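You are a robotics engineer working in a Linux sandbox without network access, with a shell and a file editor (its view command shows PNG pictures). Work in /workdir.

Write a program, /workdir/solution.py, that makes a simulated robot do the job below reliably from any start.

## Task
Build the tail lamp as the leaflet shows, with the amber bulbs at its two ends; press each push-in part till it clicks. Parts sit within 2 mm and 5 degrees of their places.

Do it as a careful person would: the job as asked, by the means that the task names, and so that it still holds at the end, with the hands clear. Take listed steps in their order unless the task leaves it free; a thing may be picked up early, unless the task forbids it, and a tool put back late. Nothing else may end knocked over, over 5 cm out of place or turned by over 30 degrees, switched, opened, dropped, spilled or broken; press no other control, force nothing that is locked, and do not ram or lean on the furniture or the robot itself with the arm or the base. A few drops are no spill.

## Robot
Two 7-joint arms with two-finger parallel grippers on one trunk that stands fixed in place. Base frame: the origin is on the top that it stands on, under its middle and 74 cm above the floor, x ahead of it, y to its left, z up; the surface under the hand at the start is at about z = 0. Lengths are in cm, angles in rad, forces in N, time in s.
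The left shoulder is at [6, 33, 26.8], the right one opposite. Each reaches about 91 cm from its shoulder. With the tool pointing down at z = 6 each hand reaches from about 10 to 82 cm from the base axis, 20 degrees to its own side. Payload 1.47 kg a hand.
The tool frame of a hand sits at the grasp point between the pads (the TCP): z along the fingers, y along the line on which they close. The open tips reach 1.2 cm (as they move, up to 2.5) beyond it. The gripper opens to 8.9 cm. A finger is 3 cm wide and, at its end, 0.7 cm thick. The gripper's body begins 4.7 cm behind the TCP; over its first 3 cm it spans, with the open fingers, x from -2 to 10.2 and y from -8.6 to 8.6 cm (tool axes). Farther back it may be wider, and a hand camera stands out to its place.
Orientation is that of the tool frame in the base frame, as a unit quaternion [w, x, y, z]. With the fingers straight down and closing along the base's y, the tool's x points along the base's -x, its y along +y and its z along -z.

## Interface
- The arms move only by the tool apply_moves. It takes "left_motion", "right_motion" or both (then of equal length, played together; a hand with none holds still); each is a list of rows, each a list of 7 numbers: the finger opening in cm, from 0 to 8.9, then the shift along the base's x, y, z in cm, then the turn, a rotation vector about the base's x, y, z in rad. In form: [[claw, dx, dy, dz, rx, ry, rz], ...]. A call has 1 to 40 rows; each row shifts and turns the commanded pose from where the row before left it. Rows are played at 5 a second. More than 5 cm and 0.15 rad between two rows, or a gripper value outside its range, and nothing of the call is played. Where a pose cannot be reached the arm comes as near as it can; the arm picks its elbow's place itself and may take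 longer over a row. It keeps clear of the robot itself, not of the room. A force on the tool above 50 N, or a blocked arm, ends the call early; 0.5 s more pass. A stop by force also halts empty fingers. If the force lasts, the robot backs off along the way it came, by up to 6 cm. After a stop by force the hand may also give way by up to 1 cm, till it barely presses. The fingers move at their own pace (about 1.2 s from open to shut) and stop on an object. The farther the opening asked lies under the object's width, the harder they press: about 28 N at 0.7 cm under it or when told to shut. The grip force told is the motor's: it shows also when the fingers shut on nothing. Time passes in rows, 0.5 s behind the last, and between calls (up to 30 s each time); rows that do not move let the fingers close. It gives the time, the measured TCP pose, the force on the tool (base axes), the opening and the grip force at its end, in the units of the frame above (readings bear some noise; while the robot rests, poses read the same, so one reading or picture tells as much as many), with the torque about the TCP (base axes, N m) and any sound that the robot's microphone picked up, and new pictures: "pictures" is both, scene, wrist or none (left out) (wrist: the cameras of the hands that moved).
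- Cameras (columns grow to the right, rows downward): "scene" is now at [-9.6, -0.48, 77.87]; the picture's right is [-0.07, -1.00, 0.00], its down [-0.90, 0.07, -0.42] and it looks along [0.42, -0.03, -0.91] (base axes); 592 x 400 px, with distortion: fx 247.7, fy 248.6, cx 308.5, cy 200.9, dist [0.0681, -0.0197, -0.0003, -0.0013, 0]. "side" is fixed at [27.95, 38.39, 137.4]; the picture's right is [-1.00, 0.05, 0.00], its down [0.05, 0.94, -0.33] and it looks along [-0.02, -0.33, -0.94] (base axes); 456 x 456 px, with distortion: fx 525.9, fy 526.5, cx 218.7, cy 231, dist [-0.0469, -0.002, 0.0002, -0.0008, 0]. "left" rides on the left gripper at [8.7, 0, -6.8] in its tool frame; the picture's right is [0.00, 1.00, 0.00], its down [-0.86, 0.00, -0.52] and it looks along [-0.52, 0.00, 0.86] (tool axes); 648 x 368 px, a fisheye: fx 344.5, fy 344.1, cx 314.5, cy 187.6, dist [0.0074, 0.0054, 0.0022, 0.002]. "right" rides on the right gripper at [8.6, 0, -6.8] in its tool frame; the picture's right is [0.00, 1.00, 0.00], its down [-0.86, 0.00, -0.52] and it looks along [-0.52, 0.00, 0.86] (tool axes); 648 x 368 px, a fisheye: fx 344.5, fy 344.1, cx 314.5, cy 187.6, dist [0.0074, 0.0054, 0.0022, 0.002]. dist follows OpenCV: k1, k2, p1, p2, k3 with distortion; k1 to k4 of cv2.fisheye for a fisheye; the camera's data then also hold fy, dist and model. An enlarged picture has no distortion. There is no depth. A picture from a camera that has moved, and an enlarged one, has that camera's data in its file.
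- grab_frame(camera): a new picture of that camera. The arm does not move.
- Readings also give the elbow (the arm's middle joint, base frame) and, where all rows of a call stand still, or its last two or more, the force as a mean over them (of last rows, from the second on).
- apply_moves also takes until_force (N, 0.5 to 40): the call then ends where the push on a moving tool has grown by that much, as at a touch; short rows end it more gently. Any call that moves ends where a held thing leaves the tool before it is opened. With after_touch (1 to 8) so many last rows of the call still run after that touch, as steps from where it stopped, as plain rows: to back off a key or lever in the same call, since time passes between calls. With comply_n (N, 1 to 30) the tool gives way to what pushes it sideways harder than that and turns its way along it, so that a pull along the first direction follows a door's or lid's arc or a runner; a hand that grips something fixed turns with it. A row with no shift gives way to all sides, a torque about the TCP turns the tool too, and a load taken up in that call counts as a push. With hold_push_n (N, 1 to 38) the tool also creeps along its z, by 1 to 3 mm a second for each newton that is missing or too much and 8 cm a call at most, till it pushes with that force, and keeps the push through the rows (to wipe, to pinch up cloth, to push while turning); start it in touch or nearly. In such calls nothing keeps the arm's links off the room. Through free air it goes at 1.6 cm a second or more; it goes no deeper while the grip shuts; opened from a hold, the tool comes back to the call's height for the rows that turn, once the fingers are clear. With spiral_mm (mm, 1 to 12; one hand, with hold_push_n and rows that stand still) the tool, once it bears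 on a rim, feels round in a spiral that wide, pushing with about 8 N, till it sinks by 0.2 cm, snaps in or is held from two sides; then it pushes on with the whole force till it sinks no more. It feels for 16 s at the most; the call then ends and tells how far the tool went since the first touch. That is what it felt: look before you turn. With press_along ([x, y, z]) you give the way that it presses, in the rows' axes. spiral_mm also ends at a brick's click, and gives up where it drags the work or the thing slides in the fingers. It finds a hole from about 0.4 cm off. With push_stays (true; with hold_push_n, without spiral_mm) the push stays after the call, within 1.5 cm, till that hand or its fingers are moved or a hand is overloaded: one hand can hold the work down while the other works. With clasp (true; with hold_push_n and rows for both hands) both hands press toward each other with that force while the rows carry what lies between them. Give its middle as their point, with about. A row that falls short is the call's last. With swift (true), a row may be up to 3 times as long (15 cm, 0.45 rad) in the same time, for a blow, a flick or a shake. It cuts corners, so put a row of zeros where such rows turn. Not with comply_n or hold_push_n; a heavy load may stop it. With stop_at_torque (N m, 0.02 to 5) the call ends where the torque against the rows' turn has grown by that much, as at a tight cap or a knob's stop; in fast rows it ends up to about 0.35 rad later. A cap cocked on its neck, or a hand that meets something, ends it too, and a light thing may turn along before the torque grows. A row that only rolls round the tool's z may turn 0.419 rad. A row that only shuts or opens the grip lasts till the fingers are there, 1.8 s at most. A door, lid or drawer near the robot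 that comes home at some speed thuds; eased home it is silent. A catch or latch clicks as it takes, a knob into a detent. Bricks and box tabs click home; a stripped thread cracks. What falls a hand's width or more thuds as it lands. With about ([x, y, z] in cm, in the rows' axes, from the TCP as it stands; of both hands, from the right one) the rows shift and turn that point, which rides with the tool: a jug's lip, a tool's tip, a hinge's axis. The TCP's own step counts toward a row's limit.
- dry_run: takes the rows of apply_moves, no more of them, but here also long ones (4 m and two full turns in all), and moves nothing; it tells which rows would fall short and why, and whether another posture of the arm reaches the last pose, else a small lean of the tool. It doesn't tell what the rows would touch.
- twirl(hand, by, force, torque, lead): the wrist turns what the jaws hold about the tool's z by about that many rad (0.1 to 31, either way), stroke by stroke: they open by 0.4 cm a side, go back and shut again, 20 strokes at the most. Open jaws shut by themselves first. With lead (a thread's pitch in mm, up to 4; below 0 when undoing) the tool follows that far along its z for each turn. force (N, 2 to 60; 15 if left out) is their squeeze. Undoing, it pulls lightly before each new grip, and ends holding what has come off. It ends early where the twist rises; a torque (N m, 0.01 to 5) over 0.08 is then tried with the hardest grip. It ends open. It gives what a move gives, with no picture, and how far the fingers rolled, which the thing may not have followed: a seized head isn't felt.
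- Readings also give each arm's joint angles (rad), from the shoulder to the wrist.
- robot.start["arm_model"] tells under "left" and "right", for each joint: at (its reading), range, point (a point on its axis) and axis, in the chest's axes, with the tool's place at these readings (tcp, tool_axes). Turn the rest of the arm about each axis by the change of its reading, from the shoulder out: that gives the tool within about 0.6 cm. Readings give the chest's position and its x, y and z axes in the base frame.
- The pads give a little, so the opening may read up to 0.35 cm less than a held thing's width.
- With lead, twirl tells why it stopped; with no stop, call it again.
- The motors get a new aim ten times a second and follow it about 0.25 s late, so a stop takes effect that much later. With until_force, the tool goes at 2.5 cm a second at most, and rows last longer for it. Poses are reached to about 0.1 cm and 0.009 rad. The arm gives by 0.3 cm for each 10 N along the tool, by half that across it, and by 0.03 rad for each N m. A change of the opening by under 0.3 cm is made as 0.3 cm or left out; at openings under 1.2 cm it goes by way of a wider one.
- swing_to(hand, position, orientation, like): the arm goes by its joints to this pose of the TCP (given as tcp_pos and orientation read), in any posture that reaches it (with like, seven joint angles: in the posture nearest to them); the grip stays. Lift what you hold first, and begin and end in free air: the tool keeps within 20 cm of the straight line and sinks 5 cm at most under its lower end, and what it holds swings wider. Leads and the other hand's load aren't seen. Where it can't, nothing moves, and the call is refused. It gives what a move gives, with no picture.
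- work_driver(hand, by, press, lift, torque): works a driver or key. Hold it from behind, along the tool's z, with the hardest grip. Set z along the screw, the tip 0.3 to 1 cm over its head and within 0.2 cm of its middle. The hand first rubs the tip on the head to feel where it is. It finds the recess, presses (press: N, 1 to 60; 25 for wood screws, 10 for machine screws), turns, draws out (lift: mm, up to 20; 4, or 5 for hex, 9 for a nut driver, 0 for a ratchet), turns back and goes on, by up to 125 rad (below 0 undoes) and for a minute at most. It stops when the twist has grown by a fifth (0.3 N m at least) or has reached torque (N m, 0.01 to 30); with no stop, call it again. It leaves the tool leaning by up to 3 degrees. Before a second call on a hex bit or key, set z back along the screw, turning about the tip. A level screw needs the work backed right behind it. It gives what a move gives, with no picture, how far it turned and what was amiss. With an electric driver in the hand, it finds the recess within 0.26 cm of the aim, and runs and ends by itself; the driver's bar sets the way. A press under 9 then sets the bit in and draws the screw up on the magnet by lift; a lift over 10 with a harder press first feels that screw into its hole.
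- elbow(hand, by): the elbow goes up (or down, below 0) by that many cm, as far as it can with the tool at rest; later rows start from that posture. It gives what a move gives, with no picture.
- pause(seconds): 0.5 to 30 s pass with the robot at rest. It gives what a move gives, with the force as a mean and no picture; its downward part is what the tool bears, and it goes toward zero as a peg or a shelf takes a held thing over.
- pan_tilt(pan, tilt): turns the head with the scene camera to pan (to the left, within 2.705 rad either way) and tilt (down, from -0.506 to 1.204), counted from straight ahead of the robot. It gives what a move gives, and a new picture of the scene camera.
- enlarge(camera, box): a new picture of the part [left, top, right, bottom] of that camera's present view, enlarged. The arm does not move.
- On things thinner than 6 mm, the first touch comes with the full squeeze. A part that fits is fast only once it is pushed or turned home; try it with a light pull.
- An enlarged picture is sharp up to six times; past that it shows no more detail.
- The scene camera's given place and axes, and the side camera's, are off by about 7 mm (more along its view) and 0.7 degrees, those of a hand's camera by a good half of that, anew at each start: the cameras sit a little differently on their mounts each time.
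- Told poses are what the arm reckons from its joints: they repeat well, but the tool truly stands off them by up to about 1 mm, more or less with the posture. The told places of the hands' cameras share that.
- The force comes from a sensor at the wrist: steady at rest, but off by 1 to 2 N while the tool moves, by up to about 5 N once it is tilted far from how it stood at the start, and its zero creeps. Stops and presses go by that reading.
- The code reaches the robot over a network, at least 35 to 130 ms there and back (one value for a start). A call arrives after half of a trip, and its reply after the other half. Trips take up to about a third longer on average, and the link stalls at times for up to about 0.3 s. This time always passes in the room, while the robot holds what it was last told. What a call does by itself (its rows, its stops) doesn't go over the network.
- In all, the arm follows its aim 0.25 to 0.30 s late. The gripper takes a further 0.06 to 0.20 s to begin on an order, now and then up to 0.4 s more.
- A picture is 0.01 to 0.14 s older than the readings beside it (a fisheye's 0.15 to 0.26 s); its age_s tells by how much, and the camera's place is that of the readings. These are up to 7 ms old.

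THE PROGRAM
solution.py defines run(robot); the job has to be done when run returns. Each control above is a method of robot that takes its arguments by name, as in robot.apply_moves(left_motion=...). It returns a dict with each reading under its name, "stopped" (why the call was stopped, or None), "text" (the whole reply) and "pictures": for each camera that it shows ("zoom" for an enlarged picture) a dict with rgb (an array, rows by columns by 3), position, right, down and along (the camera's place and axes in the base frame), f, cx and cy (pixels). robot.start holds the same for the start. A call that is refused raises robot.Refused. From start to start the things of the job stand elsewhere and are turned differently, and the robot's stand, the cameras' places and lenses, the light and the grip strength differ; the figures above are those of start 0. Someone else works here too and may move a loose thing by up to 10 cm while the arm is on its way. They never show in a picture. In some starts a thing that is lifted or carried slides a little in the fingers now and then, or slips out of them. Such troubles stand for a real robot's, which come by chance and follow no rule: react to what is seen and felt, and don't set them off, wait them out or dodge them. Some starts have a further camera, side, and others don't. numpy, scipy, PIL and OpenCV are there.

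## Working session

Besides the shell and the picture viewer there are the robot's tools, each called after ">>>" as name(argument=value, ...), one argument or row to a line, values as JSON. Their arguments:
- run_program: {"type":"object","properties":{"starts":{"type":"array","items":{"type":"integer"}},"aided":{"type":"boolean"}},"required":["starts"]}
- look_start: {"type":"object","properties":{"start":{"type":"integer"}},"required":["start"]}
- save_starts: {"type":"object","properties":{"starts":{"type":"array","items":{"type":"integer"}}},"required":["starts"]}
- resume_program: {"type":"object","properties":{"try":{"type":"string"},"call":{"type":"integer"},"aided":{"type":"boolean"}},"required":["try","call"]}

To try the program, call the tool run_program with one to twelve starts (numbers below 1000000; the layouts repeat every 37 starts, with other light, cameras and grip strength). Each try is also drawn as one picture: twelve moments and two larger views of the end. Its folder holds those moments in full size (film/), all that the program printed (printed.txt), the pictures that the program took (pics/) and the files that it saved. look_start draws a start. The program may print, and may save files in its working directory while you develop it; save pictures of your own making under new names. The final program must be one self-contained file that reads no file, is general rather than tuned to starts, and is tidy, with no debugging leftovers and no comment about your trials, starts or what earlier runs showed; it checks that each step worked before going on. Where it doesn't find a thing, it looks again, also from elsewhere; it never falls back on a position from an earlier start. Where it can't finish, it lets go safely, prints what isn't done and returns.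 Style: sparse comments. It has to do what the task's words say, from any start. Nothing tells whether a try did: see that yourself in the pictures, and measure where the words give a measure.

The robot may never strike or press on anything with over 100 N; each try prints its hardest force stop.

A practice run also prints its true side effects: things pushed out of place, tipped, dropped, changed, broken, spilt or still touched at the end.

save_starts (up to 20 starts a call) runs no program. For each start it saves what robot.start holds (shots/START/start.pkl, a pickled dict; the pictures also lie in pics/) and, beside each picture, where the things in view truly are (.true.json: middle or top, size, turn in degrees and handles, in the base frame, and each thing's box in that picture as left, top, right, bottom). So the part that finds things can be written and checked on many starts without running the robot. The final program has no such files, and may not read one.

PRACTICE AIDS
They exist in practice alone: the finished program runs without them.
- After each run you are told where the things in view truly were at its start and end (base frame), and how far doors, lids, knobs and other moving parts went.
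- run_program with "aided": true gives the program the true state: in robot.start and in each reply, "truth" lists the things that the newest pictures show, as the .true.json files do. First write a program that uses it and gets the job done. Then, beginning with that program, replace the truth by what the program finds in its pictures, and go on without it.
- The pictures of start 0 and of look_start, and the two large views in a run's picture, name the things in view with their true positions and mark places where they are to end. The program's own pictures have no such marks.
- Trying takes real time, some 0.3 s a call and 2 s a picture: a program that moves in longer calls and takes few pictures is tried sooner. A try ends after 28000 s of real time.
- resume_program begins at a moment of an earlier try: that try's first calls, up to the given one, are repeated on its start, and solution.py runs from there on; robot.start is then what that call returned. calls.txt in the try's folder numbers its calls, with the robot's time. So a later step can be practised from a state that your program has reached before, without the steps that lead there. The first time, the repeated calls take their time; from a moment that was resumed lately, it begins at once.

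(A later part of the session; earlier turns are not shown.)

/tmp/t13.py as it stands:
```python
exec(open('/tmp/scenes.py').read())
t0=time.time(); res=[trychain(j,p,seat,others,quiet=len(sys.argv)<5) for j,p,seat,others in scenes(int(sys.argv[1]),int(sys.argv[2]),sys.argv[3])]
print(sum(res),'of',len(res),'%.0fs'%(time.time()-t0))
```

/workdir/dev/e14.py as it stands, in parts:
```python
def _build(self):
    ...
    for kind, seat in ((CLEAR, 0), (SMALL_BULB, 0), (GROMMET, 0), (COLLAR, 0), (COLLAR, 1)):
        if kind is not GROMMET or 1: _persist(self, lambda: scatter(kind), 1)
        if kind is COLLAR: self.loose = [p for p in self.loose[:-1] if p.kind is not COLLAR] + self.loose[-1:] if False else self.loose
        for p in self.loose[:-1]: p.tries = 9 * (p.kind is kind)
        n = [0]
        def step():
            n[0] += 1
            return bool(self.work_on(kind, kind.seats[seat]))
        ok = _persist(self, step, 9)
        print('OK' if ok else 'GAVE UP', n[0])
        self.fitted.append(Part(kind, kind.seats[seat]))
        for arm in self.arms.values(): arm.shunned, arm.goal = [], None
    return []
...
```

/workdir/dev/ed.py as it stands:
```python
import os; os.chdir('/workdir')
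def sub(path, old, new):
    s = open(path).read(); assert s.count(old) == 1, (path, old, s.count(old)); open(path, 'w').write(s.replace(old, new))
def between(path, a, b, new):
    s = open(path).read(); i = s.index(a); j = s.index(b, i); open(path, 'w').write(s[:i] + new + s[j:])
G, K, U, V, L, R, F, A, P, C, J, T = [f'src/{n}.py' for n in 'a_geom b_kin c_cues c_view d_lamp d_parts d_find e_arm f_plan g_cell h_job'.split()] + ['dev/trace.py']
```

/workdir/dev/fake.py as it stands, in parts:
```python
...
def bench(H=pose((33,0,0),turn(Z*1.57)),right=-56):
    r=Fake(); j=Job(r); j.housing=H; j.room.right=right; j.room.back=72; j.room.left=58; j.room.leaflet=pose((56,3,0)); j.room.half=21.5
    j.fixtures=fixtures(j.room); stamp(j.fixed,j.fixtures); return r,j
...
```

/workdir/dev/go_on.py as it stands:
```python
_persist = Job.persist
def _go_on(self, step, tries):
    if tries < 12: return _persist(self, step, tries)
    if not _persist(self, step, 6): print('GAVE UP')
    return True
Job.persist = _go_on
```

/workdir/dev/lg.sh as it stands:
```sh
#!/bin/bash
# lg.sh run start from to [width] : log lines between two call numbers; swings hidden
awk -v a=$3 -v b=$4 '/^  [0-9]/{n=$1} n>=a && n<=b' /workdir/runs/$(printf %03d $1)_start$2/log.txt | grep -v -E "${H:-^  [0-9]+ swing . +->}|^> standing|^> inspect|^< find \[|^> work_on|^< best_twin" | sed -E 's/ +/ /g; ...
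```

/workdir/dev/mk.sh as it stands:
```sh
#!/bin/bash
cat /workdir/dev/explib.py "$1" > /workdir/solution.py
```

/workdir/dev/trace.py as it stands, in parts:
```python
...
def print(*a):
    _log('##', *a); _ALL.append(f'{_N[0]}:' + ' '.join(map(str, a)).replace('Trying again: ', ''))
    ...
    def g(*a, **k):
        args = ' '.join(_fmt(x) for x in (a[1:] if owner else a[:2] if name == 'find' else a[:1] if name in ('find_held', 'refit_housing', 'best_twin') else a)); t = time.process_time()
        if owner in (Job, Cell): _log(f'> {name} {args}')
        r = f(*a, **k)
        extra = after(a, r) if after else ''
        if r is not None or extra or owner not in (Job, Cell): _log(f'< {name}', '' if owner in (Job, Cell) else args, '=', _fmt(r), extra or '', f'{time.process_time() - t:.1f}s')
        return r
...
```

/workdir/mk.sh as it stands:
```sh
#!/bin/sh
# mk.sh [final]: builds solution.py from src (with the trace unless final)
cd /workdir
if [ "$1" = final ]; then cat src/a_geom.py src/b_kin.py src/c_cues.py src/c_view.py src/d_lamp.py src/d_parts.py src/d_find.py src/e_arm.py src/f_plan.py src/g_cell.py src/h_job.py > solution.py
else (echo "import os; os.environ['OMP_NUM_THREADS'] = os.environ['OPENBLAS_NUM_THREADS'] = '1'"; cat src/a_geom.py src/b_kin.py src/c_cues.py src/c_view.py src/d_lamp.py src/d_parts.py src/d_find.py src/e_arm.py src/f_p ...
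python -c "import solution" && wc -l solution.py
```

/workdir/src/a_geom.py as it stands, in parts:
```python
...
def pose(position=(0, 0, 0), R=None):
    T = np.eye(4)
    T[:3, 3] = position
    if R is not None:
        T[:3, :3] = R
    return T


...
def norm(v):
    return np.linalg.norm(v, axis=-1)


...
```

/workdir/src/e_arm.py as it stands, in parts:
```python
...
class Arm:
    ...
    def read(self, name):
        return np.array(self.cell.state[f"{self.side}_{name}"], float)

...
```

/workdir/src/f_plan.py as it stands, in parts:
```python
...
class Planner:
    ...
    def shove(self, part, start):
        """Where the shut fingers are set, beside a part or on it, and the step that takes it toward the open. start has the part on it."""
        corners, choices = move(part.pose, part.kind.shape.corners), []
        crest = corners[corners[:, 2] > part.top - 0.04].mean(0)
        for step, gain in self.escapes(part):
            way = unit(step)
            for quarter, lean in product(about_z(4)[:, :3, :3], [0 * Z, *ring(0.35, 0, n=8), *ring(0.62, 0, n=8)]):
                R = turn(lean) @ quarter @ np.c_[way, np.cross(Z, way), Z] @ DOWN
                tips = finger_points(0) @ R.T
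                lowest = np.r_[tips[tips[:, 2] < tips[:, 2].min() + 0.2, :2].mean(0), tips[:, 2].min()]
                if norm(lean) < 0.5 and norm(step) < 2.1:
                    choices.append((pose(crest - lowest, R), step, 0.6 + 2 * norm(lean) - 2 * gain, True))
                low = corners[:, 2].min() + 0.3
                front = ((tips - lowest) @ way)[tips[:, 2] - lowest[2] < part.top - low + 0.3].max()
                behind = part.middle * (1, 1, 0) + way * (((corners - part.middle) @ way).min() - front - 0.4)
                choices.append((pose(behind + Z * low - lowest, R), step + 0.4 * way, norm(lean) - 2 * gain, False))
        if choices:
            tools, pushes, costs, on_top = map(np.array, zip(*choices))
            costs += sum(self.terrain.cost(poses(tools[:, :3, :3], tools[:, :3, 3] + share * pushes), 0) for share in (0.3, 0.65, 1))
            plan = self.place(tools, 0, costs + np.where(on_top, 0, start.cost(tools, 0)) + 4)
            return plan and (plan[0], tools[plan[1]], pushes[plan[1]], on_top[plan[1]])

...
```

```bash
cd /workdir && python - <<'E'
exec(open('dev/ed.py').read())
sub(P,"""                if norm(lean) < 0.5 and norm(step) < 2.1:
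                    choices.append((pose(crest - lowest, R), step, 0.6 + 2 * norm(lean) - 2 * gain, True))""","""                if norm(lean) < 0.5:
                    choices.append((pose(crest - lowest, R), way * min(norm(step), 2), 0.8 + 2 * norm(lean) - 2 * gain, True))""")
sub('dev/go_on.py',"step, 6)","step, 9)")
E
./mk.sh dev dev/go_on.py; cp -r src /tmp/src_32
```

```text
2175 solution.py
```

>>> run_program(
  starts=[114,130,156,157,158,159,160,161,162,163,164,166],
)

```text
start 114: the program ran to its end; ended at 1623 s after 831 calls; force stops 0; side effects: none; picture: runs/032_start114/film.png
truly, at the start (base frame, cm): tail lamp housing middle [40.5, -6.0, 1.9], turned -82.0 degrees; reflector cup middle [52.8, 38.2, 1.4], turned -173.0 degrees; reflector cup middle [53.1, 28.6, 1.5], turned -48.0 degrees; reflector cup middle [39.1, 35.1, 1.8], turned 56.0 degrees; reflector cup middle [41.2, 26.1, 1.8], turned -90.0 degrees; steel collar middle [50.5, 16.8, 2.0], turned 54.0 degrees; steel collar middle [51.6, 20.7, 2.0], turned -124.0 degrees; amber bulb middle [31.6, 25.4, 2.8], turned -1.0 degrees; clear bulb middle [32.5, 34.8, 2.8], turned -22.0 degrees; clear bulb middle [34.2, 28.6, 3.0], turned -90.0 degrees; amber bulb middle [34.4, 11.8, 1.0], turned -1.0 degrees; small plate bulb middle [43.9, 19.5, 2.1], turned -59.0 degrees; red lens middle [52.9, -34.7, 3.0], turned 128.0 degrees; indicator lens middle [38.6, -29.6, 3.2], turned -90.0 degrees; indicator lens middle [42.0, -38.0, 3.2], turned -4.0 degrees; small plate lens middle [51.0, -45.5, 2.5], turned -108.0 degrees
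truly, at the end (base frame, cm): tail lamp housing middle [40.5, -6.0, 1.9], turned -82.0 degrees; reflector cup middle [41.8, -15.2, 3.7], turned -7.0 degrees; reflector cup middle [40.9, -8.7, 3.7], turned 53.0 degrees; reflector cup middle [39.3, 3.2, 3.7], turned -9.0 degrees; reflector cup middle [40.1, -3.2, 3.7], turned 29.0 degrees; steel collar middle [38.5, 8.2, 2.7], turned 69.0 degrees; steel collar middle [42.4, -20.1, 2.7], turned 55.0 degrees; amber bulb middle [39.2, 3.3, 4.8], turned 98.0 degrees; clear bulb middle [40.1, -3.2, 4.8], turned 98.0 degrees; clear bulb middle [40.9, -8.7, 4.8], turned 97.0 degrees; amber bulb middle [41.8, -15.2, 4.8], turned 97.0 degrees; small plate bulb middle [35.2, -6.7, 4.1], turned -84.0 degrees; red lens middle [40.5, -6.0, 5.1], turned -82.0 degrees; indicator lens middle [39.2, 3.3, 5.1], turned 98.0 degrees; indicator lens middle [41.8, -15.2, 5.1], turned -82.0 degrees; small plate lens middle [35.2, -6.7, 4.4], turned 98.0 degrees
777 calls 150 pics 1724s cpu 148s 206MB | 609:steel collar slipped out. 777:The tail lamp is built.

start 130: the program ran to its end; ended at 1455 s after 791 calls; force stops 0; side effects: none; picture: runs/032_start130/film.png
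truly, at the start (base frame, cm): tail lamp housing middle [33.9, 0.7, 1.9], turned 162.0 degrees; reflector cup middle [47.0, 21.8, 1.8], turned 156.0 degrees; reflector cup middle [52.7, 39.2, 1.5], turned 73.0 degrees; reflector cup middle [38.4, 43.1, 1.5], turned 103.0 degrees; reflector cup middle [40.8, 31.2, 1.8], turned -90.0 degrees; steel collar middle [30.8, 31.3, 2.0], turned -2.0 degrees; steel collar middle [25.4, 28.3, 1.5], turned 82.0 degrees; amber bulb middle [33.8, 28.7, 3.0], turned -90.0 degrees; clear bulb middle [30.7, 37.4, 2.8], turned 135.0 degrees; clear bulb middle [33.8, 33.7, 3.0], turned -90.0 degrees; amber bulb middle [36.8, 22.5, 2.8], turned -34.0 degrees; small plate bulb middle [46.3, 27.0, 2.1], turned -8.0 degrees; red lens middle [48.4, -27.1, 3.2], turned -97.0 degrees; indicator lens middle [38.3, -22.2, 3.2], turned 153.0 degrees; indicator lens middle [39.0, -32.1, 3.2], turned -97.0 degrees; small plate lens middle [46.8, -41.0, 2.5], turned -106.0 degrees
truly, at the end (base frame, cm): tail lamp housing middle [33.9, 0.7, 1.9], turned 162.0 degrees; reflector cup middle [31.2, 1.5, 3.7], turned -65.0 degrees; reflector cup middle [25.1, 3.5, 3.7], turned 55.0 degrees; reflector cup middle [42.8, -2.1, 3.7], turned 25.0 degrees; reflector cup middle [36.5, -0.2, 3.7], turned -151.0 degrees; steel collar middle [20.3, 5.0, 2.7], turned 149.0 degrees; steel collar middle [47.6, -3.6, 2.7], turned -2.0 degrees; amber bulb middle [42.8, -2.1, 4.8], turned -19.0 degrees; clear bulb middle [31.3, 1.5, 4.8], turned -17.0 degrees; clear bulb middle [36.5, -0.1, 4.8], turned -17.0 degrees; amber bulb middle [25.0, 3.5, 4.8], turned 163.0 degrees; small plate bulb middle [35.5, 5.8, 4.1], turned 164.0 degrees; red lens middle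 [33.9, 0.7, 5.1], turned 162.0 degrees; indicator lens middle [42.8, -2.1, 5.1], turned -17.0 degrees; indicator lens middle [25.0, 3.5, 5.1], turned -17.0 degrees; small plate lens middle [35.5, 5.8, 4.4], turned 163.0 degrees
740 calls 143 pics 1503s cpu 103s 207MB | 568:arm did not get where it should. 740:The tail lamp is built.

start 156: the program ran to its end; ended at 1354 s after 701 calls; force stops 0; side effects: none; picture: runs/032_start156/film.png
truly, at the start (base frame, cm): tail lamp housing middle [36.8, 4.1, 1.9], turned -89.0 degrees; reflector cup middle [46.2, 47.2, 1.5], turned -132.0 degrees; reflector cup middle [47.8, 37.2, 1.4], turned 23.0 degrees; reflector cup middle [43.8, 29.1, 1.8], turned -34.0 degrees; reflector cup middle [34.2, 46.7, 1.8], turned 77.0 degrees; steel collar middle [32.2, 26.2, 2.0], turned 15.0 degrees; steel collar middle [32.1, 36.5, 2.0], turned -135.0 degrees; amber bulb middle [28.8, 33.7, 3.0], turned -90.0 degrees; clear bulb middle [28.8, 43.7, 3.0], turned -90.0 degrees; clear bulb middle [28.8, 38.7, 3.0], turned -90.0 degrees; amber bulb middle [26.9, 25.9, 2.8], turned 154.0 degrees; small plate bulb middle [31.7, 30.5, 2.1], turned 161.0 degrees; red lens middle [47.9, -24.4, 3.0], turned 175.0 degrees; indicator lens middle [28.5, -29.8, 3.2], turned 133.0 degrees; indicator lens middle [46.3, -35.8, 2.9], turned 84.0 degrees; small plate lens middle [40.6, -16.2, 2.5], turned 84.0 degrees
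truly, at the end (base frame, cm): tail lamp housing middle [36.8, 4.1, 1.9], turned -89.0 degrees; reflector cup middle [37.0, -5.2, 3.7], turned 80.0 degrees; reflector cup middle [36.7, 13.4, 3.7], turned -98.0 degrees; reflector cup middle [36.9, 1.3, 3.7], turned -61.0 degrees; reflector cup middle [36.8, 6.9, 3.7], turned -39.0 degrees; steel collar middle [37.1, -10.2, 2.7], turned -75.0 degrees; steel collar middle [36.5, 18.4, 2.7], turned -57.0 degrees; amber bulb middle [36.6, 13.4, 4.8], turned 92.0 degrees; clear bulb middle [36.9, 1.4, 4.8], turned 90.0 degrees; clear bulb middle [36.8, 6.9, 4.8], turned 91.0 degrees; amber bulb middle [37.0, -5.2, 4.8], turned -89.0 degrees; small plate bulb middle [31.5, 4.0, 4.1], turned -90.0 degrees; red lens middle [36.8, 4.1, 5.1], turned 91.0 degrees; indicator lens middle [36.6, 13.4, 5.1], turned -89.0 degrees; indicator lens middle [37.0, -5.2, 5.1], turned -89.0 degrees; small plate lens middle [31.5, 4.0, 4.4], turned -89.0 degrees
654 calls 130 pics 1476s cpu 87s 204MB | 654:The tail lamp is built.

start 157: the program ran to its end; ended at 1397 s after 751 calls; force stops 0; side effects: none; picture: runs/032_start157/film.png
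truly, at the start (base frame, cm): tail lamp housing middle [34.5, 4.0, 1.9], turned -89.0 degrees; reflector cup middle [45.8, 26.1, 1.8], turned 52.0 degrees; reflector cup middle [43.8, 33.4, 1.8], turned 3.0 degrees; reflector cup middle [34.9, 48.3, 1.4], turned 163.0 degrees; reflector cup middle [35.8, 36.2, 1.8], turned -90.0 degrees; steel collar middle [19.9, 24.7, 1.0], turned 7.0 degrees; steel collar middle [33.8, 31.5, 2.0], turned 19.0 degrees; amber bulb middle [26.6, 34.1, 2.8], turned -174.0 degrees; clear bulb middle [32.5, 42.4, 2.8], turned 147.0 degrees; clear bulb middle [25.8, 39.4, 2.8], turned -171.0 degrees; amber bulb middle [25.6, 28.9, 2.8], turned -50.0 degrees; small plate bulb middle [38.7, 24.4, 1.2], turned 29.0 degrees; red lens middle [47.4, -24.9, 3.0], turned 85.0 degrees; indicator lens middle [33.6, -19.6, 3.2], turned -93.0 degrees; indicator lens middle [19.6, -17.9, 3.2], turned -3.0 degrees; small plate lens middle [32.4, -36.3, 2.5], turned 10.0 degrees
truly, at the end (base frame, cm): tail lamp housing middle [34.5, 4.0, 1.9], turned -89.0 degrees; reflector cup middle [34.6, 1.2, 3.7], turned 114.0 degrees; reflector cup middle [34.5, 6.8, 3.7], turned 11.0 degrees; reflector cup middle [34.3, 13.4, 3.7], turned 13.0 degrees; reflector cup middle [34.7, -5.3, 3.7], turned -12.0 degrees; steel collar middle [34.1, 18.3, 2.7], turned -160.0 degrees; steel collar middle [34.9, -10.3, 2.7], turned 74.0 degrees; amber bulb middle [34.3, 13.3, 4.8], turned 92.0 degrees; clear bulb middle [34.4, 6.8, 4.8], turned 89.0 degrees; clear bulb middle [34.6, 1.3, 4.8], turned 91.0 degrees; amber bulb middle [34.7, -5.3, 4.8], turned 94.0 degrees; small plate bulb middle [29.2, 3.9, 4.1], turned -91.0 degrees; red lens middle [34.5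, 4.0, 5.1], turned -89.0 degrees; indicator lens middle [34.7, -5.3, 5.1], turned 91.0 degrees; indicator lens middle [34.3, 13.3, 5.1], turned -89.0 degrees; small plate lens middle [29.2, 3.9, 4.4], turned -89.0 degrees
702 calls 137 pics 1557s cpu 97s 206MB | 576:fingers missed steel collar. 702:The tail lamp is built.

start 158: the program ran to its end; ended at 2144 s after 1144 calls; force stops 0; side effects: none; picture: runs/032_start158/film.png
truly, at the start (base frame, cm): tail lamp housing middle [29.5, -4.9, 1.9], turned -177.0 degrees; reflector cup middle [44.2, 36.4, 1.8], turned -19.0 degrees; reflector cup middle [47.6, 21.9, 1.5], turned -76.0 degrees; reflector cup middle [35.8, 33.2, 1.8], turned -90.0 degrees; reflector cup middle [37.3, 14.3, 1.5], turned -107.0 degrees; steel collar middle [38.6, 21.4, 2.0], turned -135.0 degrees; steel collar middle [22.7, 20.3, 2.0], turned -78.0 degrees; amber bulb middle [28.8, 23.7, 3.0], turned -90.0 degrees; clear bulb middle [28.8, 33.7, 3.0], turned -90.0 degrees; clear bulb middle [26.3, 28.1, 2.8], turned 1.0 degrees; amber bulb middle [24.9, 9.7, 1.0], turned 60.0 degrees; small plate bulb middle [30.7, 13.7, 0.6], turned -6.0 degrees; red lens middle [46.1, -27.4, 3.0], turned -90.0 degrees; indicator lens middle [34.7, -26.6, 3.2], turned 89.0 degrees; indicator lens middle [34.7, -38.6, 3.2], turned -86.0 degrees; small plate lens middle [16.3, -33.3, 1.3], turned 109.0 degrees
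truly, at the end (base frame, cm): tail lamp housing middle [29.5, -4.9, 1.9], turned -177.0 degrees; reflector cup middle [38.8, -4.4, 3.7], turned 39.0 degrees; reflector cup middle [32.3, -4.7, 3.7], turned 108.0 degrees; reflector cup middle [20.2, -5.4, 3.7], turned -108.0 degrees; reflector cup middle [26.8, -5.1, 3.7], turned 168.0 degrees; steel collar middle [15.2, -5.7, 2.7], turned 54.0 degrees; steel collar middle [43.8, -4.1, 2.7], turned 177.0 degrees; amber bulb middle [38.8, -4.3, 4.8], turned 4.0 degrees; clear bulb middle [26.8, -5.0, 4.8], turned 4.0 degrees; clear bulb middle [32.3, -4.7, 4.8], turned 4.0 degrees; amber bulb middle [20.2, -5.4, 4.8], turned 4.0 degrees; small plate bulb middle [29.2, 0.4, 4.1], turned -176.0 degrees; red lens middle [29.5, -4.9, 5.1], turned 3.0 degrees; indicator lens middle [38.8, -4.3, 5.1], turned -177.0 degrees; indicator lens middle [20.2, -5.4, 5.1], turned 3.0 degrees; small plate lens middle [29.2, 0.4, 4.4], turned -177.0 degrees
1068 calls 194 pics 2210s cpu 187s 246MB | 236:fingers missed amber bulb. 670:arm did not get where it should. 858:steel collar slipped out. 924:steel collar cannot be fitted as it is held. 1027:relay cannot be fitted as it is held. 1068:The tail lamp is built.

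start 159: the program ran to its end; ended at 1480 s after 777 calls; force stops 0; side effects: none; picture: runs/032_start159/film.png
truly, at the start (base frame, cm): tail lamp housing middle [32.3, 4.3, 1.9], turned -93.0 degrees; reflector cup middle [47.7, 46.6, 1.4], turned 88.0 degrees; reflector cup middle [45.7, 35.5, 1.8], turned 75.0 degrees; reflector cup middle [35.8, 43.2, 1.8], turned -90.0 degrees; reflector cup middle [40.6, 27.1, 1.8], turned 95.0 degrees; steel collar middle [19.6, 33.0, 2.0], turned -30.0 degrees; steel collar middle [47.2, 28.9, 1.1], turned -60.0 degrees; amber bulb middle [31.1, 32.6, 2.8], turned 95.0 degrees; clear bulb middle [28.8, 43.7, 3.0], turned -90.0 degrees; clear bulb middle [26.0, 39.2, 1.9], turned -73.0 degrees; amber bulb middle [34.0, 24.3, 1.9], turned 158.0 degrees; small plate bulb middle [35.8, 28.7, 2.3], turned -90.0 degrees; red lens middle [46.2, -16.0, 2.9], turned 91.0 degrees; indicator lens middle [30.5, -19.2, 3.2], turned 69.0 degrees; indicator lens middle [29.6, -31.8, 3.2], turned -11.0 degrees; small plate lens middle [44.4, -29.2, 2.5], turned 85.0 degrees
truly, at the end (base frame, cm): tail lamp housing middle [32.3, 4.3, 1.9], turned -93.0 degrees; reflector cup middle [32.6, 7.0, 3.7], turned 173.0 degrees; reflector cup middle [32.9, 13.5, 3.7], turned 71.0 degrees; reflector cup middle [31.8, -5.0, 3.7], turned -153.0 degrees; reflector cup middle [32.2, 1.5, 3.7], turned 104.0 degrees; steel collar middle [33.2, 18.6, 2.7], turned 78.0 degrees; steel collar middle [31.5, -10.0, 2.7], turned -162.0 degrees; amber bulb middle [32.9, 13.6, 4.8], turned 87.0 degrees; clear bulb middle [32.5, 7.0, 4.8], turned 86.0 degrees; clear bulb middle [32.2, 1.5, 4.8], turned 87.0 degrees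; amber bulb middle [31.8, -5.0, 4.8], turned -94.0 degrees; small plate bulb middle [27.1, 4.6, 4.1], turned 89.0 degrees; red lens middle [32.3, 4.3, 5.1], turned -93.0 degrees; indicator lens middle [31.8, -5.0, 5.1], turned 87.0 degrees; indicator lens middle [32.9, 13.6, 5.1], turned 87.0 degrees; small plate lens middle [27.1, 4.6, 4.4], turned -93.0 degrees
726 calls 142 pics 1614s cpu 111s 214MB | 726:The tail lamp is built.

start 160: the program ran to its end; ended at 1387 s after 728 calls; force stops 0; side effects: none; picture: runs/032_start160/film.png
truly, at the start (base frame, cm): tail lamp housing middle [32.6, 0.2, 1.9], turned -83.0 degrees; reflector cup middle [47.8, 38.2, 1.8], turned -90.0 degrees; reflector cup middle [47.8, 31.2, 1.8], turned -90.0 degrees; reflector cup middle [39.4, 41.7, 1.8], turned 86.0 degrees; reflector cup middle [47.5, 24.0, 1.8], turned 127.0 degrees; steel collar middle [37.3, 32.8, 2.0], turned 172.0 degrees; steel collar middle [37.0, 27.2, 2.0], turned 12.0 degrees; amber bulb middle [33.8, 28.7, 3.0], turned -90.0 degrees; clear bulb middle [31.8, 43.0, 1.9], turned 107.0 degrees; clear bulb middle [30.9, 34.5, 2.8], turned -103.0 degrees; amber bulb middle [25.3, 23.9, 2.8], turned 148.0 degrees; small plate bulb middle [40.8, 23.7, 2.3], turned -90.0 degrees; red lens middle [52.2, -31.3, 3.2], turned 67.0 degrees; indicator lens middle [40.2, -24.2, 3.2], turned -89.0 degrees; indicator lens middle [40.2, -39.2, 3.2], turned -139.0 degrees; small plate lens middle [51.6, -42.6, 2.2], turned 90.0 degrees
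truly, at the end (base frame, cm): tail lamp housing middle [32.6, 0.2, 1.9], turned -83.0 degrees; reflector cup middle [33.7, -9.0, 3.7], turned -155.0 degrees; reflector cup middle [32.9, -2.6, 3.7], turned 45.0 degrees; reflector cup middle [32.3, 2.9, 3.7], turned 153.0 degrees; reflector cup middle [31.4, 9.4, 3.7], turned 142.0 degrees; steel collar middle [34.3, -14.0, 2.7], turned 116.0 degrees; steel collar middle [30.8, 14.4, 2.7], turned 179.0 degrees; amber bulb middle [31.4, 9.4, 4.8], turned -84.0 degrees; clear bulb middle [32.2, 2.9, 4.8], turned -83.0 degrees; clear bulb middle [32.9, -2.5, 4.8], turned 96.0 degrees; amber bulb middle [33.7, -9.0, 4.8], turned 98.0 degrees; small plate bulb middle [27.3, -0.4, 4.1], turned 99.0 degrees; red lens middle [32.6, 0.2, 5.1], turned -83.0 degrees; indicator lens middle [33.7, -9.0, 5.1], turned 97.0 degrees; indicator lens middle [31.4, 9.4, 5.1], turned 97.0 degrees; small plate lens middle [27.3, -0.4, 4.4], turned 97.0 degrees
679 calls 133 pics 1482s cpu 93s 204MB | 679:The tail lamp is built.

start 161: the program ran to its end; ended at 1576 s after 825 calls; force stops 0; side effects: none; picture: runs/032_start161/film.png
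truly, at the start (base frame, cm): tail lamp housing middle [32.6, 7.4, 1.9], turned 90.0 degrees; reflector cup middle [47.0, 47.3, 1.4], turned -29.0 degrees; reflector cup middle [47.7, 33.7, 1.5], turned 32.0 degrees; reflector cup middle [35.8, 43.2, 1.8], turned -90.0 degrees; reflector cup middle [35.8, 36.2, 1.8], turned -90.0 degrees; steel collar middle [20.1, 26.6, 2.0], turned -174.0 degrees; steel collar middle [26.1, 25.7, 2.0], turned 23.0 degrees; amber bulb middle [28.8, 33.7, 3.0], turned -90.0 degrees; clear bulb middle [30.1, 46.6, 2.8], turned 130.0 degrees; clear bulb middle [28.8, 38.7, 3.0], turned -90.0 degrees; amber bulb middle [33.5, 29.1, 2.8], turned -97.0 degrees; small plate bulb middle [37.0, 27.5, 2.1], turned -170.0 degrees; red lens middle [47.6, -35.8, 2.8], turned 20.0 degrees; indicator lens middle [36.6, -13.1, 2.8], turned 175.0 degrees; indicator lens middle [44.9, -14.3, 2.9], turned 123.0 degrees; small plate lens middle [33.1, -40.2, 1.3], turned 7.0 degrees
truly, at the end (base frame, cm): tail lamp housing middle [32.6, 7.4, 1.9], turned 90.0 degrees; reflector cup middle [32.7, 4.7, 3.7], turned -159.0 degrees; reflector cup middle [32.7, -1.9, 3.7], turned 90.0 degrees; reflector cup middle [32.6, 10.1, 3.7], turned 153.0 degrees; reflector cup middle [32.5, 16.7, 3.7], turned -57.0 degrees; steel collar middle [32.6, -6.8, 2.7], turned -73.0 degrees; steel collar middle [32.5, 21.7, 2.7], turned -78.0 degrees; amber bulb middle [32.7, -1.9, 4.8], turned -90.0 degrees; clear bulb middle [32.6, 4.6, 4.8], turned -89.0 degrees; clear bulb middle [32.6, 10.1, 4.8], turned -89.0 degrees; amber bulb middle [32.5, 16.7, 4.8], turned 90.0 degrees; small plate bulb middle [37.9, 7.4, 4.1], turned 88.0 degrees; red lens middle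 [32.6, 7.4, 5.1], turned -90.0 degrees; indicator lens middle [32.5, 16.7, 5.1], turned 90.0 degrees; indicator lens middle [32.7, -1.9, 5.1], turned 91.0 degrees; small plate lens middle [37.9, 7.4, 4.4], turned -90.0 degrees
768 calls 147 pics 1714s cpu 119s 230MB | 331:fingers met something beside indicator lens. 467:small lens cannot be fitted as it is held. 768:The tail lamp is built.

start 162: the program ran to its end; ended at 1865 s after 970 calls; force stops 0; side effects: none; picture: runs/032_start162/film.png
truly, at the start (base frame, cm): tail lamp housing middle [35.4, -9.3, 1.9], turned -88.0 degrees; reflector cup middle [47.6, 29.8, 1.5], turned -163.0 degrees; reflector cup middle [42.8, 21.2, 1.8], turned -90.0 degrees; reflector cup middle [34.7, 32.1, 1.8], turned -72.0 degrees; reflector cup middle [35.8, 21.2, 1.8], turned -90.0 degrees; steel collar middle [25.4, 19.2, 2.0], turned -77.0 degrees; steel collar middle [24.4, 9.3, 1.1], turned 24.0 degrees; amber bulb middle [28.8, 18.7, 3.0], turned -90.0 degrees; clear bulb middle [25.8, 29.2, 2.8], turned -87.0 degrees; clear bulb middle [28.8, 23.7, 3.0], turned -90.0 degrees; amber bulb middle [32.7, 11.5, 1.9], turned 53.0 degrees; small plate bulb middle [45.2, 14.0, 2.1], turned -101.0 degrees; red lens middle [46.2, -38.7, 3.2], turned -6.0 degrees; indicator lens middle [34.2, -33.0, 3.2], turned -90.0 degrees; indicator lens middle [34.3, -41.8, 3.2], turned -90.0 degrees; small plate lens middle [41.7, -31.8, 2.5], turned 11.0 degrees
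truly, at the end (base frame, cm): tail lamp housing middle [35.4, -9.3, 1.9], turned -88.0 degrees; reflector cup middle [35.8, -18.6, 3.7], turned -73.0 degrees; reflector cup middle [35.4, -6.5, 3.7], turned 61.0 degrees; reflector cup middle [35.6, -12.0, 3.7], turned -12.0 degrees; reflector cup middle [35.1, 0.0, 3.7], turned -44.0 degrees; steel collar middle [36.0, -23.6, 2.7], turned 128.0 degrees; steel collar middle [34.9, 5.0, 2.7], turned 23.0 degrees; amber bulb middle [35.1, 0.0, 4.8], turned 91.0 degrees; clear bulb middle [35.5, -12.0, 4.8], turned 93.0 degrees; clear bulb middle [35.3, -6.5, 4.8], turned 93.0 degrees; amber bulb middle [35.8, -18.6, 4.8], turned -87.0 degrees; small plate bulb middle [30.1, -9.5, 4.1], turned 91.0 degrees; red lens middle [35.4, -9.3, 5.1], turned -88.0 degrees; indicator lens middle [35.1, 0.0, 5.1], turned 92.0 degrees; indicator lens middle [35.8, -18.6, 5.2], turned 92.0 degrees; small plate lens middle [30.1, -9.5, 4.4], turned -88.0 degrees
889 calls 160 pics 2044s cpu 116s 215MB | 671:hand met something on its way down. 749:fingers missed steel collar. 889:The tail lamp is built.

start 163: the program ran to its end; ended at 1754 s after 924 calls; force stops 0; side effects: none; picture: runs/032_start163/film.png
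truly, at the start (base frame, cm): tail lamp housing middle [31.2, 7.6, 1.9], turned -1.0 degrees; reflector cup middle [42.9, 28.0, 1.8], turned 81.0 degrees; reflector cup middle [47.6, 38.0, 1.5], turned -73.0 degrees; reflector cup middle [32.5, 48.2, 1.4], turned 38.0 degrees; reflector cup middle [35.8, 36.2, 1.8], turned -90.0 degrees; steel collar middle [41.9, 48.0, 1.1], turned -41.0 degrees; steel collar middle [34.5, 23.9, 0.6], turned -159.0 degrees; amber bulb middle [28.8, 33.7, 3.0], turned -90.0 degrees; clear bulb middle [25.7, 47.9, 1.9], turned 34.0 degrees; clear bulb middle [28.8, 38.7, 3.0], turned -90.0 degrees; amber bulb middle [28.8, 28.7, 3.0], turned -90.0 degrees; small plate bulb middle [31.5, 25.3, 2.1], turned 167.0 degrees; red lens middle [46.6, -15.3, 3.0], turned -88.0 degrees; indicator lens middle [34.5, -17.7, 3.2], turned -85.0 degrees; indicator lens middle [38.0, -31.8, 3.2], turned 111.0 degrees; small plate lens middle [20.9, -17.2, 2.5], turned -172.0 degrees
truly, at the end (base frame, cm): tail lamp housing middle [31.2, 7.6, 1.9], turned -1.0 degrees; reflector cup middle [22.0, 7.9, 3.7], turned 154.0 degrees; reflector cup middle [40.5, 7.4, 3.7], turned 104.0 degrees; reflector cup middle [34.0, 7.6, 3.7], turned 144.0 degrees; reflector cup middle [28.5, 7.7, 3.7], turned -125.0 degrees; steel collar middle [45.5, 7.3, 2.7], turned -88.0 degrees; steel collar middle [16.9, 8.0, 2.7], turned 11.0 degrees; amber bulb middle [21.9, 7.9, 4.8], turned 179.0 degrees; clear bulb middle [34.0, 7.6, 4.8], turned 179.0 degrees; clear bulb middle [28.5, 7.7, 4.8], turned 175.0 degrees; amber bulb middle [40.5, 7.4, 4.8], turned 178.0 degrees; small plate bulb middle [31.1, 2.3, 4.1], turned -7.0 degrees; red lens middle [31.2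, 7.6, 5.1], turned 179.0 degrees; indicator lens middle [40.5, 7.4, 5.1], turned -2.0 degrees; indicator lens middle [21.9, 7.9, 5.1], turned 179.0 degrees; small plate lens middle [31.1, 2.3, 4.4], turned -1.0 degrees
858 calls 161 pics 2002s cpu 137s 244MB | 377:fingers missed indicator lens. 429:indicator lens does not find its seat. 686:steel collar cannot be fitted as it is held. 753:fingers missed steel collar. 858:The tail lamp is built.

start 164: the program ran to its end; ended at 1968 s after 1044 calls; force stops 0; side effects: none; picture: runs/032_start164/film.png
truly, at the start (base frame, cm): tail lamp housing middle [24.6, 3.6, 1.9], turned 146.0 degrees; reflector cup middle [46.9, 46.5, 1.5], turned 45.0 degrees; reflector cup middle [44.0, 27.8, 1.8], turned 107.0 degrees; reflector cup middle [35.8, 43.2, 1.8], turned -90.0 degrees; reflector cup middle [35.8, 36.2, 1.8], turned -90.0 degrees; steel collar middle [20.5, 27.6, 2.0], turned -123.0 degrees; steel collar middle [26.0, 26.4, 2.0], turned -162.0 degrees; amber bulb middle [25.9, 37.3, 1.9], turned -136.0 degrees; clear bulb middle [28.8, 43.7, 3.0], turned -90.0 degrees; clear bulb middle [28.8, 38.7, 3.0], turned -90.0 degrees; amber bulb middle [32.4, 27.3, 2.8], turned -151.0 degrees; small plate bulb middle [35.8, 28.7, 2.3], turned -90.0 degrees; red lens middle [42.7, -22.4, 3.2], turned -93.0 degrees; indicator lens middle [18.0, -19.9, 2.9], turned -172.0 degrees; indicator lens middle [33.6, -28.0, 3.2], turned -93.0 degrees; small plate lens middle [38.8, -35.9, 2.5], turned 68.0 degrees
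truly, at the end (base frame, cm): tail lamp housing middle [24.6, 3.6, 1.9], turned 146.0 degrees; reflector cup middle [16.9, 8.7, 3.7], turned -19.0 degrees; reflector cup middle [32.3, -1.7, 3.7], turned -169.0 degrees; reflector cup middle [22.3, 5.1, 3.7], turned -169.0 degrees; reflector cup middle [26.9, 2.1, 3.7], turned -26.0 degrees; steel collar middle [12.8, 11.8, 2.1], turned -152.0 degrees; steel collar middle [36.4, -4.4, 2.7], turned -1.0 degrees; amber bulb middle [16.9, 8.8, 4.8], turned 147.0 degrees; clear bulb middle [22.3, 5.1, 4.8], turned -34.0 degrees; clear bulb middle [26.9, 2.0, 4.8], turned -36.0 degrees; amber bulb middle [32.3, -1.6, 4.8], turned -33.0 degrees; small plate bulb middle [27.5, 8.0, 4.1], turned -36.0 degrees; red lens middle [24.6, 3.6, 5.1], turned -34.0 degrees; indicator lens middle [16.9, 8.8, 5.1], turned -34.0 degrees; indicator lens middle [32.3, -1.6, 5.1], turned -34.0 degrees; small plate lens middle [27.5, 8.0, 4.4], turned -34.0 degrees
985 calls 202 pics 2043s cpu 185s 224MB | 69:fingers missed reflector cup. 443:indicator lens cannot be fitted as it is held. 757:GAVE UP 858:fingers find no way to steel collar. 907:fingers find no way to steel collar. 939:steel collar does not lie as it was seen. 954:GAVE UP 985:The tail lamp is built.

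start 166: the program ran to its end; ended at 1596 s after 834 calls; force stops 0; side effects: none; picture: runs/032_start166/film.png
truly, at the start (base frame, cm): tail lamp housing middle [35.5, 2.2, 1.9], turned -88.0 degrees; reflector cup middle [47.8, 38.2, 1.8], turned -90.0 degrees; reflector cup middle [49.7, 25.7, 1.8], turned 114.0 degrees; reflector cup middle [40.8, 38.2, 1.8], turned -90.0 degrees; reflector cup middle [40.8, 31.2, 1.8], turned -90.0 degrees; steel collar middle [35.4, 31.3, 2.0], turned 165.0 degrees; steel collar middle [47.4, 33.2, 2.0], turned -169.0 degrees; amber bulb middle [24.5, 26.8, 2.8], turned 15.0 degrees; clear bulb middle [35.2, 41.6, 2.8], turned 158.0 degrees; clear bulb middle [35.7, 37.3, 2.8], turned 23.0 degrees; amber bulb middle [31.7, 21.8, 2.8], turned -114.0 degrees; small plate bulb middle [38.9, 25.0, 2.1], turned 89.0 degrees; red lens middle [52.6, -34.5, 3.1], turned -140.0 degrees; indicator lens middle [38.1, -23.6, 3.2], turned 19.0 degrees; indicator lens middle [39.1, -32.2, 3.2], turned -97.0 degrees; small plate lens middle [22.1, -24.1, 1.3], turned -67.0 degrees
truly, at the end (base frame, cm): tail lamp housing middle [35.5, 2.2, 1.9], turned -88.0 degrees; reflector cup middle [35.4, 4.9, 3.7], turned 117.0 degrees; reflector cup middle [35.2, 11.5, 3.7], turned -32.0 degrees; reflector cup middle [35.9, -7.1, 3.7], turned 92.0 degrees; reflector cup middle [35.7, -0.6, 3.7], turned -17.0 degrees; steel collar middle [36.1, -12.2, 2.7], turned 157.0 degrees; steel collar middle [34.9, 16.5, 2.7], turned 10.0 degrees; amber bulb middle [35.9, -7.1, 4.8], turned 91.0 degrees; clear bulb middle [35.7, -0.6, 4.8], turned 92.0 degrees; clear bulb middle [35.4, 4.9, 4.8], turned -89.0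 degrees; amber bulb middle [35.2, 11.5, 4.8], turned 92.0 degrees; small plate bulb middle [30.2, 1.9, 4.1], turned -86.0 degrees; red lens middle [35.5, 2.2, 5.1], turned 92.0 degrees; indicator lens middle [35.2, 11.5, 5.1], turned -88.0 degrees; indicator lens middle [35.9, -7.1, 5.1], turned 92.0 degrees; small plate lens middle [30.2, 1.9, 4.4], turned 92.0 degrees
778 calls 150 pics 1675s cpu 155s 233MB | 424:fingers met something beside small lens. 778:The tail lamp is built.
```

```bash
cd /workdir && cat > dev/sh.sh <<'E'
#!/bin/bash
# sh.sh run start from to [width]: high-level log
H='^  [0-9]+ (swing|pause)|^> standing|^> inspect|^< find |^> work_on|^< best_twin|^< standing_out *$|^< work_on|^< restage|^> restage|^< direct|^< refit|^< line_up|^   <|^   doubt|^< survey|^> make|^> line_up' sh /workdir/dev/lg.sh $1 $2 $3 $4 200 | grep -v -E '^ [0-9]+ . \[[-0-9. ]*\] -> .*g[0-9]+ *$' | sed -E 's/< inspect = \[\w+ \[(V[0-9]+).*\]\] </insp \1 </; s/ s1\.00>/>/; s/ F\[[^]]*\]//; s/steel |round |reflector c/ /g; s/< find_held/held/' | cut -c1-${5:-130}
E
sh dev/sh.sh 32 164 560 790
```

```text
 561 r [0 0 -5.62]  -> [32.54 4.95 6.26] t0 w0.00 g22 STOP touch 
 562 r [0 0 0] hold_push_n=17.6 -> [32.54 4.98 6.11] t0 w0.00 g22 HEARD snap 
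 563 r [0 0 0] hold_push_n=32 -> [32.56 4.99 6.09] t0 w0.00 g22 
< press = True
insp V119 < reflector [45.46 -34.02 1.83] t0 y-0 s0.53>
> pick right < reflector [45.46 -34.02 1.83] t0 y-0 s0.53> {[0 0 3.52] t180 y-96} 3.18
 578 r [0 0 -6.79]  -> [45.46 -34.09 4.31] t1 w3.94 g0 
held V122 = < reflector [-0.04 0.04 2.51] t179 y-96 s0.78> moved [0 0.04 0.01] [0 0.01 0 ]
> insert right {[5.8 -5.3 1.8] t0 y0}
held V123 = < reflector [-0.04 0.04 2.51] t179 y-96 s0.78> moved [0 0 0] [0 0 0]
 588 r [0.01 -0.09 -7.37]  -> [22.74 11.14 5.41] t0 w3.20 g21 STOP touch 
 589 r [0 0 0] hold_push_n=5 -> [22.73 11.22 5.37] t0 w3.20 g22 
< insert = False
> press right < reflector [22.67 11.05 2.77] t0 y146> {[5.8 -5.3 1.8] t0 y0}
 594 r [0 0 -5.62]  -> [22.94 11.42 6.24] t0 w0.00 g22 STOP touch 
 595 r [0 0 0] hold_push_n=17.6 -> [22.92 11.42 6.09] t0 w0.00 g22 HEARD snap 
 596 r [0 0 0] hold_push_n=32 -> [22.93 11.43 6.07] t0 w0.00 g22 
< press = True
insp V124 <grommet [14.53 37.28 0.92] t178 y0 s0.53>
insp V127 <grommet [17.97 46.63 0.97] t2 y0 s0.42>
> pick left <grommet [17.97 46.63 0.97] t2 y0 s0.42> {[-0.11 0.37 3.61] t160 y-74} 2.20
 624 l [-0.05 -0.01 -7.99]  -> [17.97 47.04 3.61] t21 w2.92 g0 
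held V130 = <grommet [-0.57 0 2.59] t160 y-75 s0.76> moved [-0.01 0 -0.02] [0 0 0]
> insert left {[-14.3 0 1.45] t0 y0}
held V131 = <grommet [-0.57 0 2.59] t160 y-75 s0.76> moved [0 0 0] [0 0 0]
 633 l [0.08 0.22 -7.74]  -> [36.69 -4.59 5.22] t20 w2.18 g12 STOP touch 
 634 l [0 0 0] hold_push_n=5 -> [36.7 -4.61 5.18] t20 w2.18 g12 
< insert = False
> press left <grommet [36.37 -4.44 2.38] t0 y146> {[-14.3 0 1.45] t0 y0}
 639 l [0 0 -6.06]  -> [36.72 -4.59 5.66] t0 w0.00 g20 STOP touch 
 640 l [0 0 0] hold_push_n=17.6 -> [36.73 -4.64 5.63] t0 w0.00 g22 
 641 l [0 0 0] hold_push_n=32 -> [36.75 -4.64 5.53] t1 w0.00 g22 HEARD snap 
< press = True
insp V132 <grommet [14.56 37.27 0.95] t179 y-0 s0.53>
> shove left <grommet [14.56 37.27 0.95] t179 y-0 s0.53>
 657 l [-0.56 -0.67 -8.6 ]  -> [14.57 41.22 3.07] t35 w0.00 g23 
 658 l [0 -1.15 0 ] until_force=5 -> [14.59 40.09 3.06] t35 w0.00 g23 
< shove = True
insp V135 <grommet [14.55 37.24 0.94] t178 y0 s0.53>
insp V138 <grommet [14.57 37.27 1 ] t179 y-0 s0.53>
> shove left <grommet [14.57 37.27 1 ] t179 y-0 s0.53>
 681 l [-0.56 -0.67 -8.56]  -> [14.57 41.3 3.06] t36 w0.00 g23 
 682 l [0 -1.15 0 ] until_force=5 -> [14.59 40.12 3.04] t36 w0.00 g22 
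< shove = True
insp V141 <grommet [14.55 37.25 0.95] t179 y0 s0.53>
insp V144 <grommet [14.56 37.27 0.99] t178 y-0 s0.53>
> shove left <grommet [14.56 37.27 0.99] t178 y-0 s0.53>
 705 l [-0.97 -1.31 -8.64]  -> [13.74 41.32 3.1 ] t35 w0.00 g22 
 706 l [0.3 -1.11 0 ] until_force=5 -> [14.09 40.15 3.09] t35 w0.00 g21 
< shove = True
insp V147 <grommet [14.56 37.27 0.96] t179 y-0 s0.53>
insp V150 <grommet [14.56 37.25 1 ] t179 y-0 s0.53>
> shove left <grommet [14.56 37.25 1 ] t179 y-0 s0.53>
 731 l [-0.57 -0.68 -8.56]  -> [14.58 41.26 3.09] t36 w0.00 g23 
 732 l [0 -1.15 0 ] until_force=5 -> [14.61 40.11 3.09] t36 w0.00 g23 
< shove = True
insp V153 <grommet [14.54 37.24 0.95] t179 y0 s0.53>
insp V156 <grommet [14.55 37.26 0.98] t178 y-0 s0.53>
> shove left <grommet [14.55 37.26 0.98] t178 y-0 s0.53>
 755 l [-0.58 -0.69 -8.59]  -> [14.57 41.29 3.12] t36 w0.00 g22 
 756 l [0 -1.15 0 ] until_force=5 -> [14.54 40.13 3.11] t36 w0.00 g22 
< shove = True
## GAVE UP
insp V159 < collar [25.87 26.38 2.04] t1 y-0 s0.66>
> pick left < collar [25.87 26.38 2.04] t1 y-0 s0.66> {[-0.57 0.17 4.34] t170 y164} 1.60
 772 l [0 0 -6.13]  -> [25.35 26.54 5.26] t11 w2.26 g0 
held V162 = < collar [-1.19 0.01 3.04] t169 y163 s0.92> moved [-0.03 0.01 -0.03] [0 -0.02 0 ]
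> insert left {[-14.3 0 1.6] t0 y0}
held V163 = < collar [-1.19 0.01 3.04] t169 y163 s0.92> moved [0 0 0] [0 0 0]
 781 l [-0.05 0.07 -7.6 ]  -> [36.75 -4.58 7.59] t11 w1.56 g15 STOP touch 
 782 l [0 0 0] hold_push_n=8 spiral_mm=3 -> [36.73 -4.59 6.08] t11 w1.56 g16 STOP it sank and bears again, or is held from two sid
 783 l [0 0 0] hold_push_n=5 -> [36.73 -4.6 6.08] t11 w1.56 g16 
< insert = False
> press left < collar [36.28 -4.37 2.7 ] t0 y146> {[-14.3 0 1.6] t0 y0}
 788 l [0 0 -5.55]  -> [36.61 -4.57 6.03] t0 w0.00 g23 STOP touch 
 789 l [0 0 0] hold_push_n=17.6 -> [36.64 -4.59 6.01] t0 w0.00 g22 
 790 l [0 0 0] hold_push_n=32 -> [36.65 -4.61 6 ] t0 w0.00 g22 
```

```bash
cd /workdir && python dev/lv.py 32 164:132,133,134,135 c=4 s=0.5 raw=1; python - <<'E'
import cv2
im=cv2.imread('/workdir/pics/m.png'); print(im.shape)
E
```

```text
(324, 1296, 3)
```

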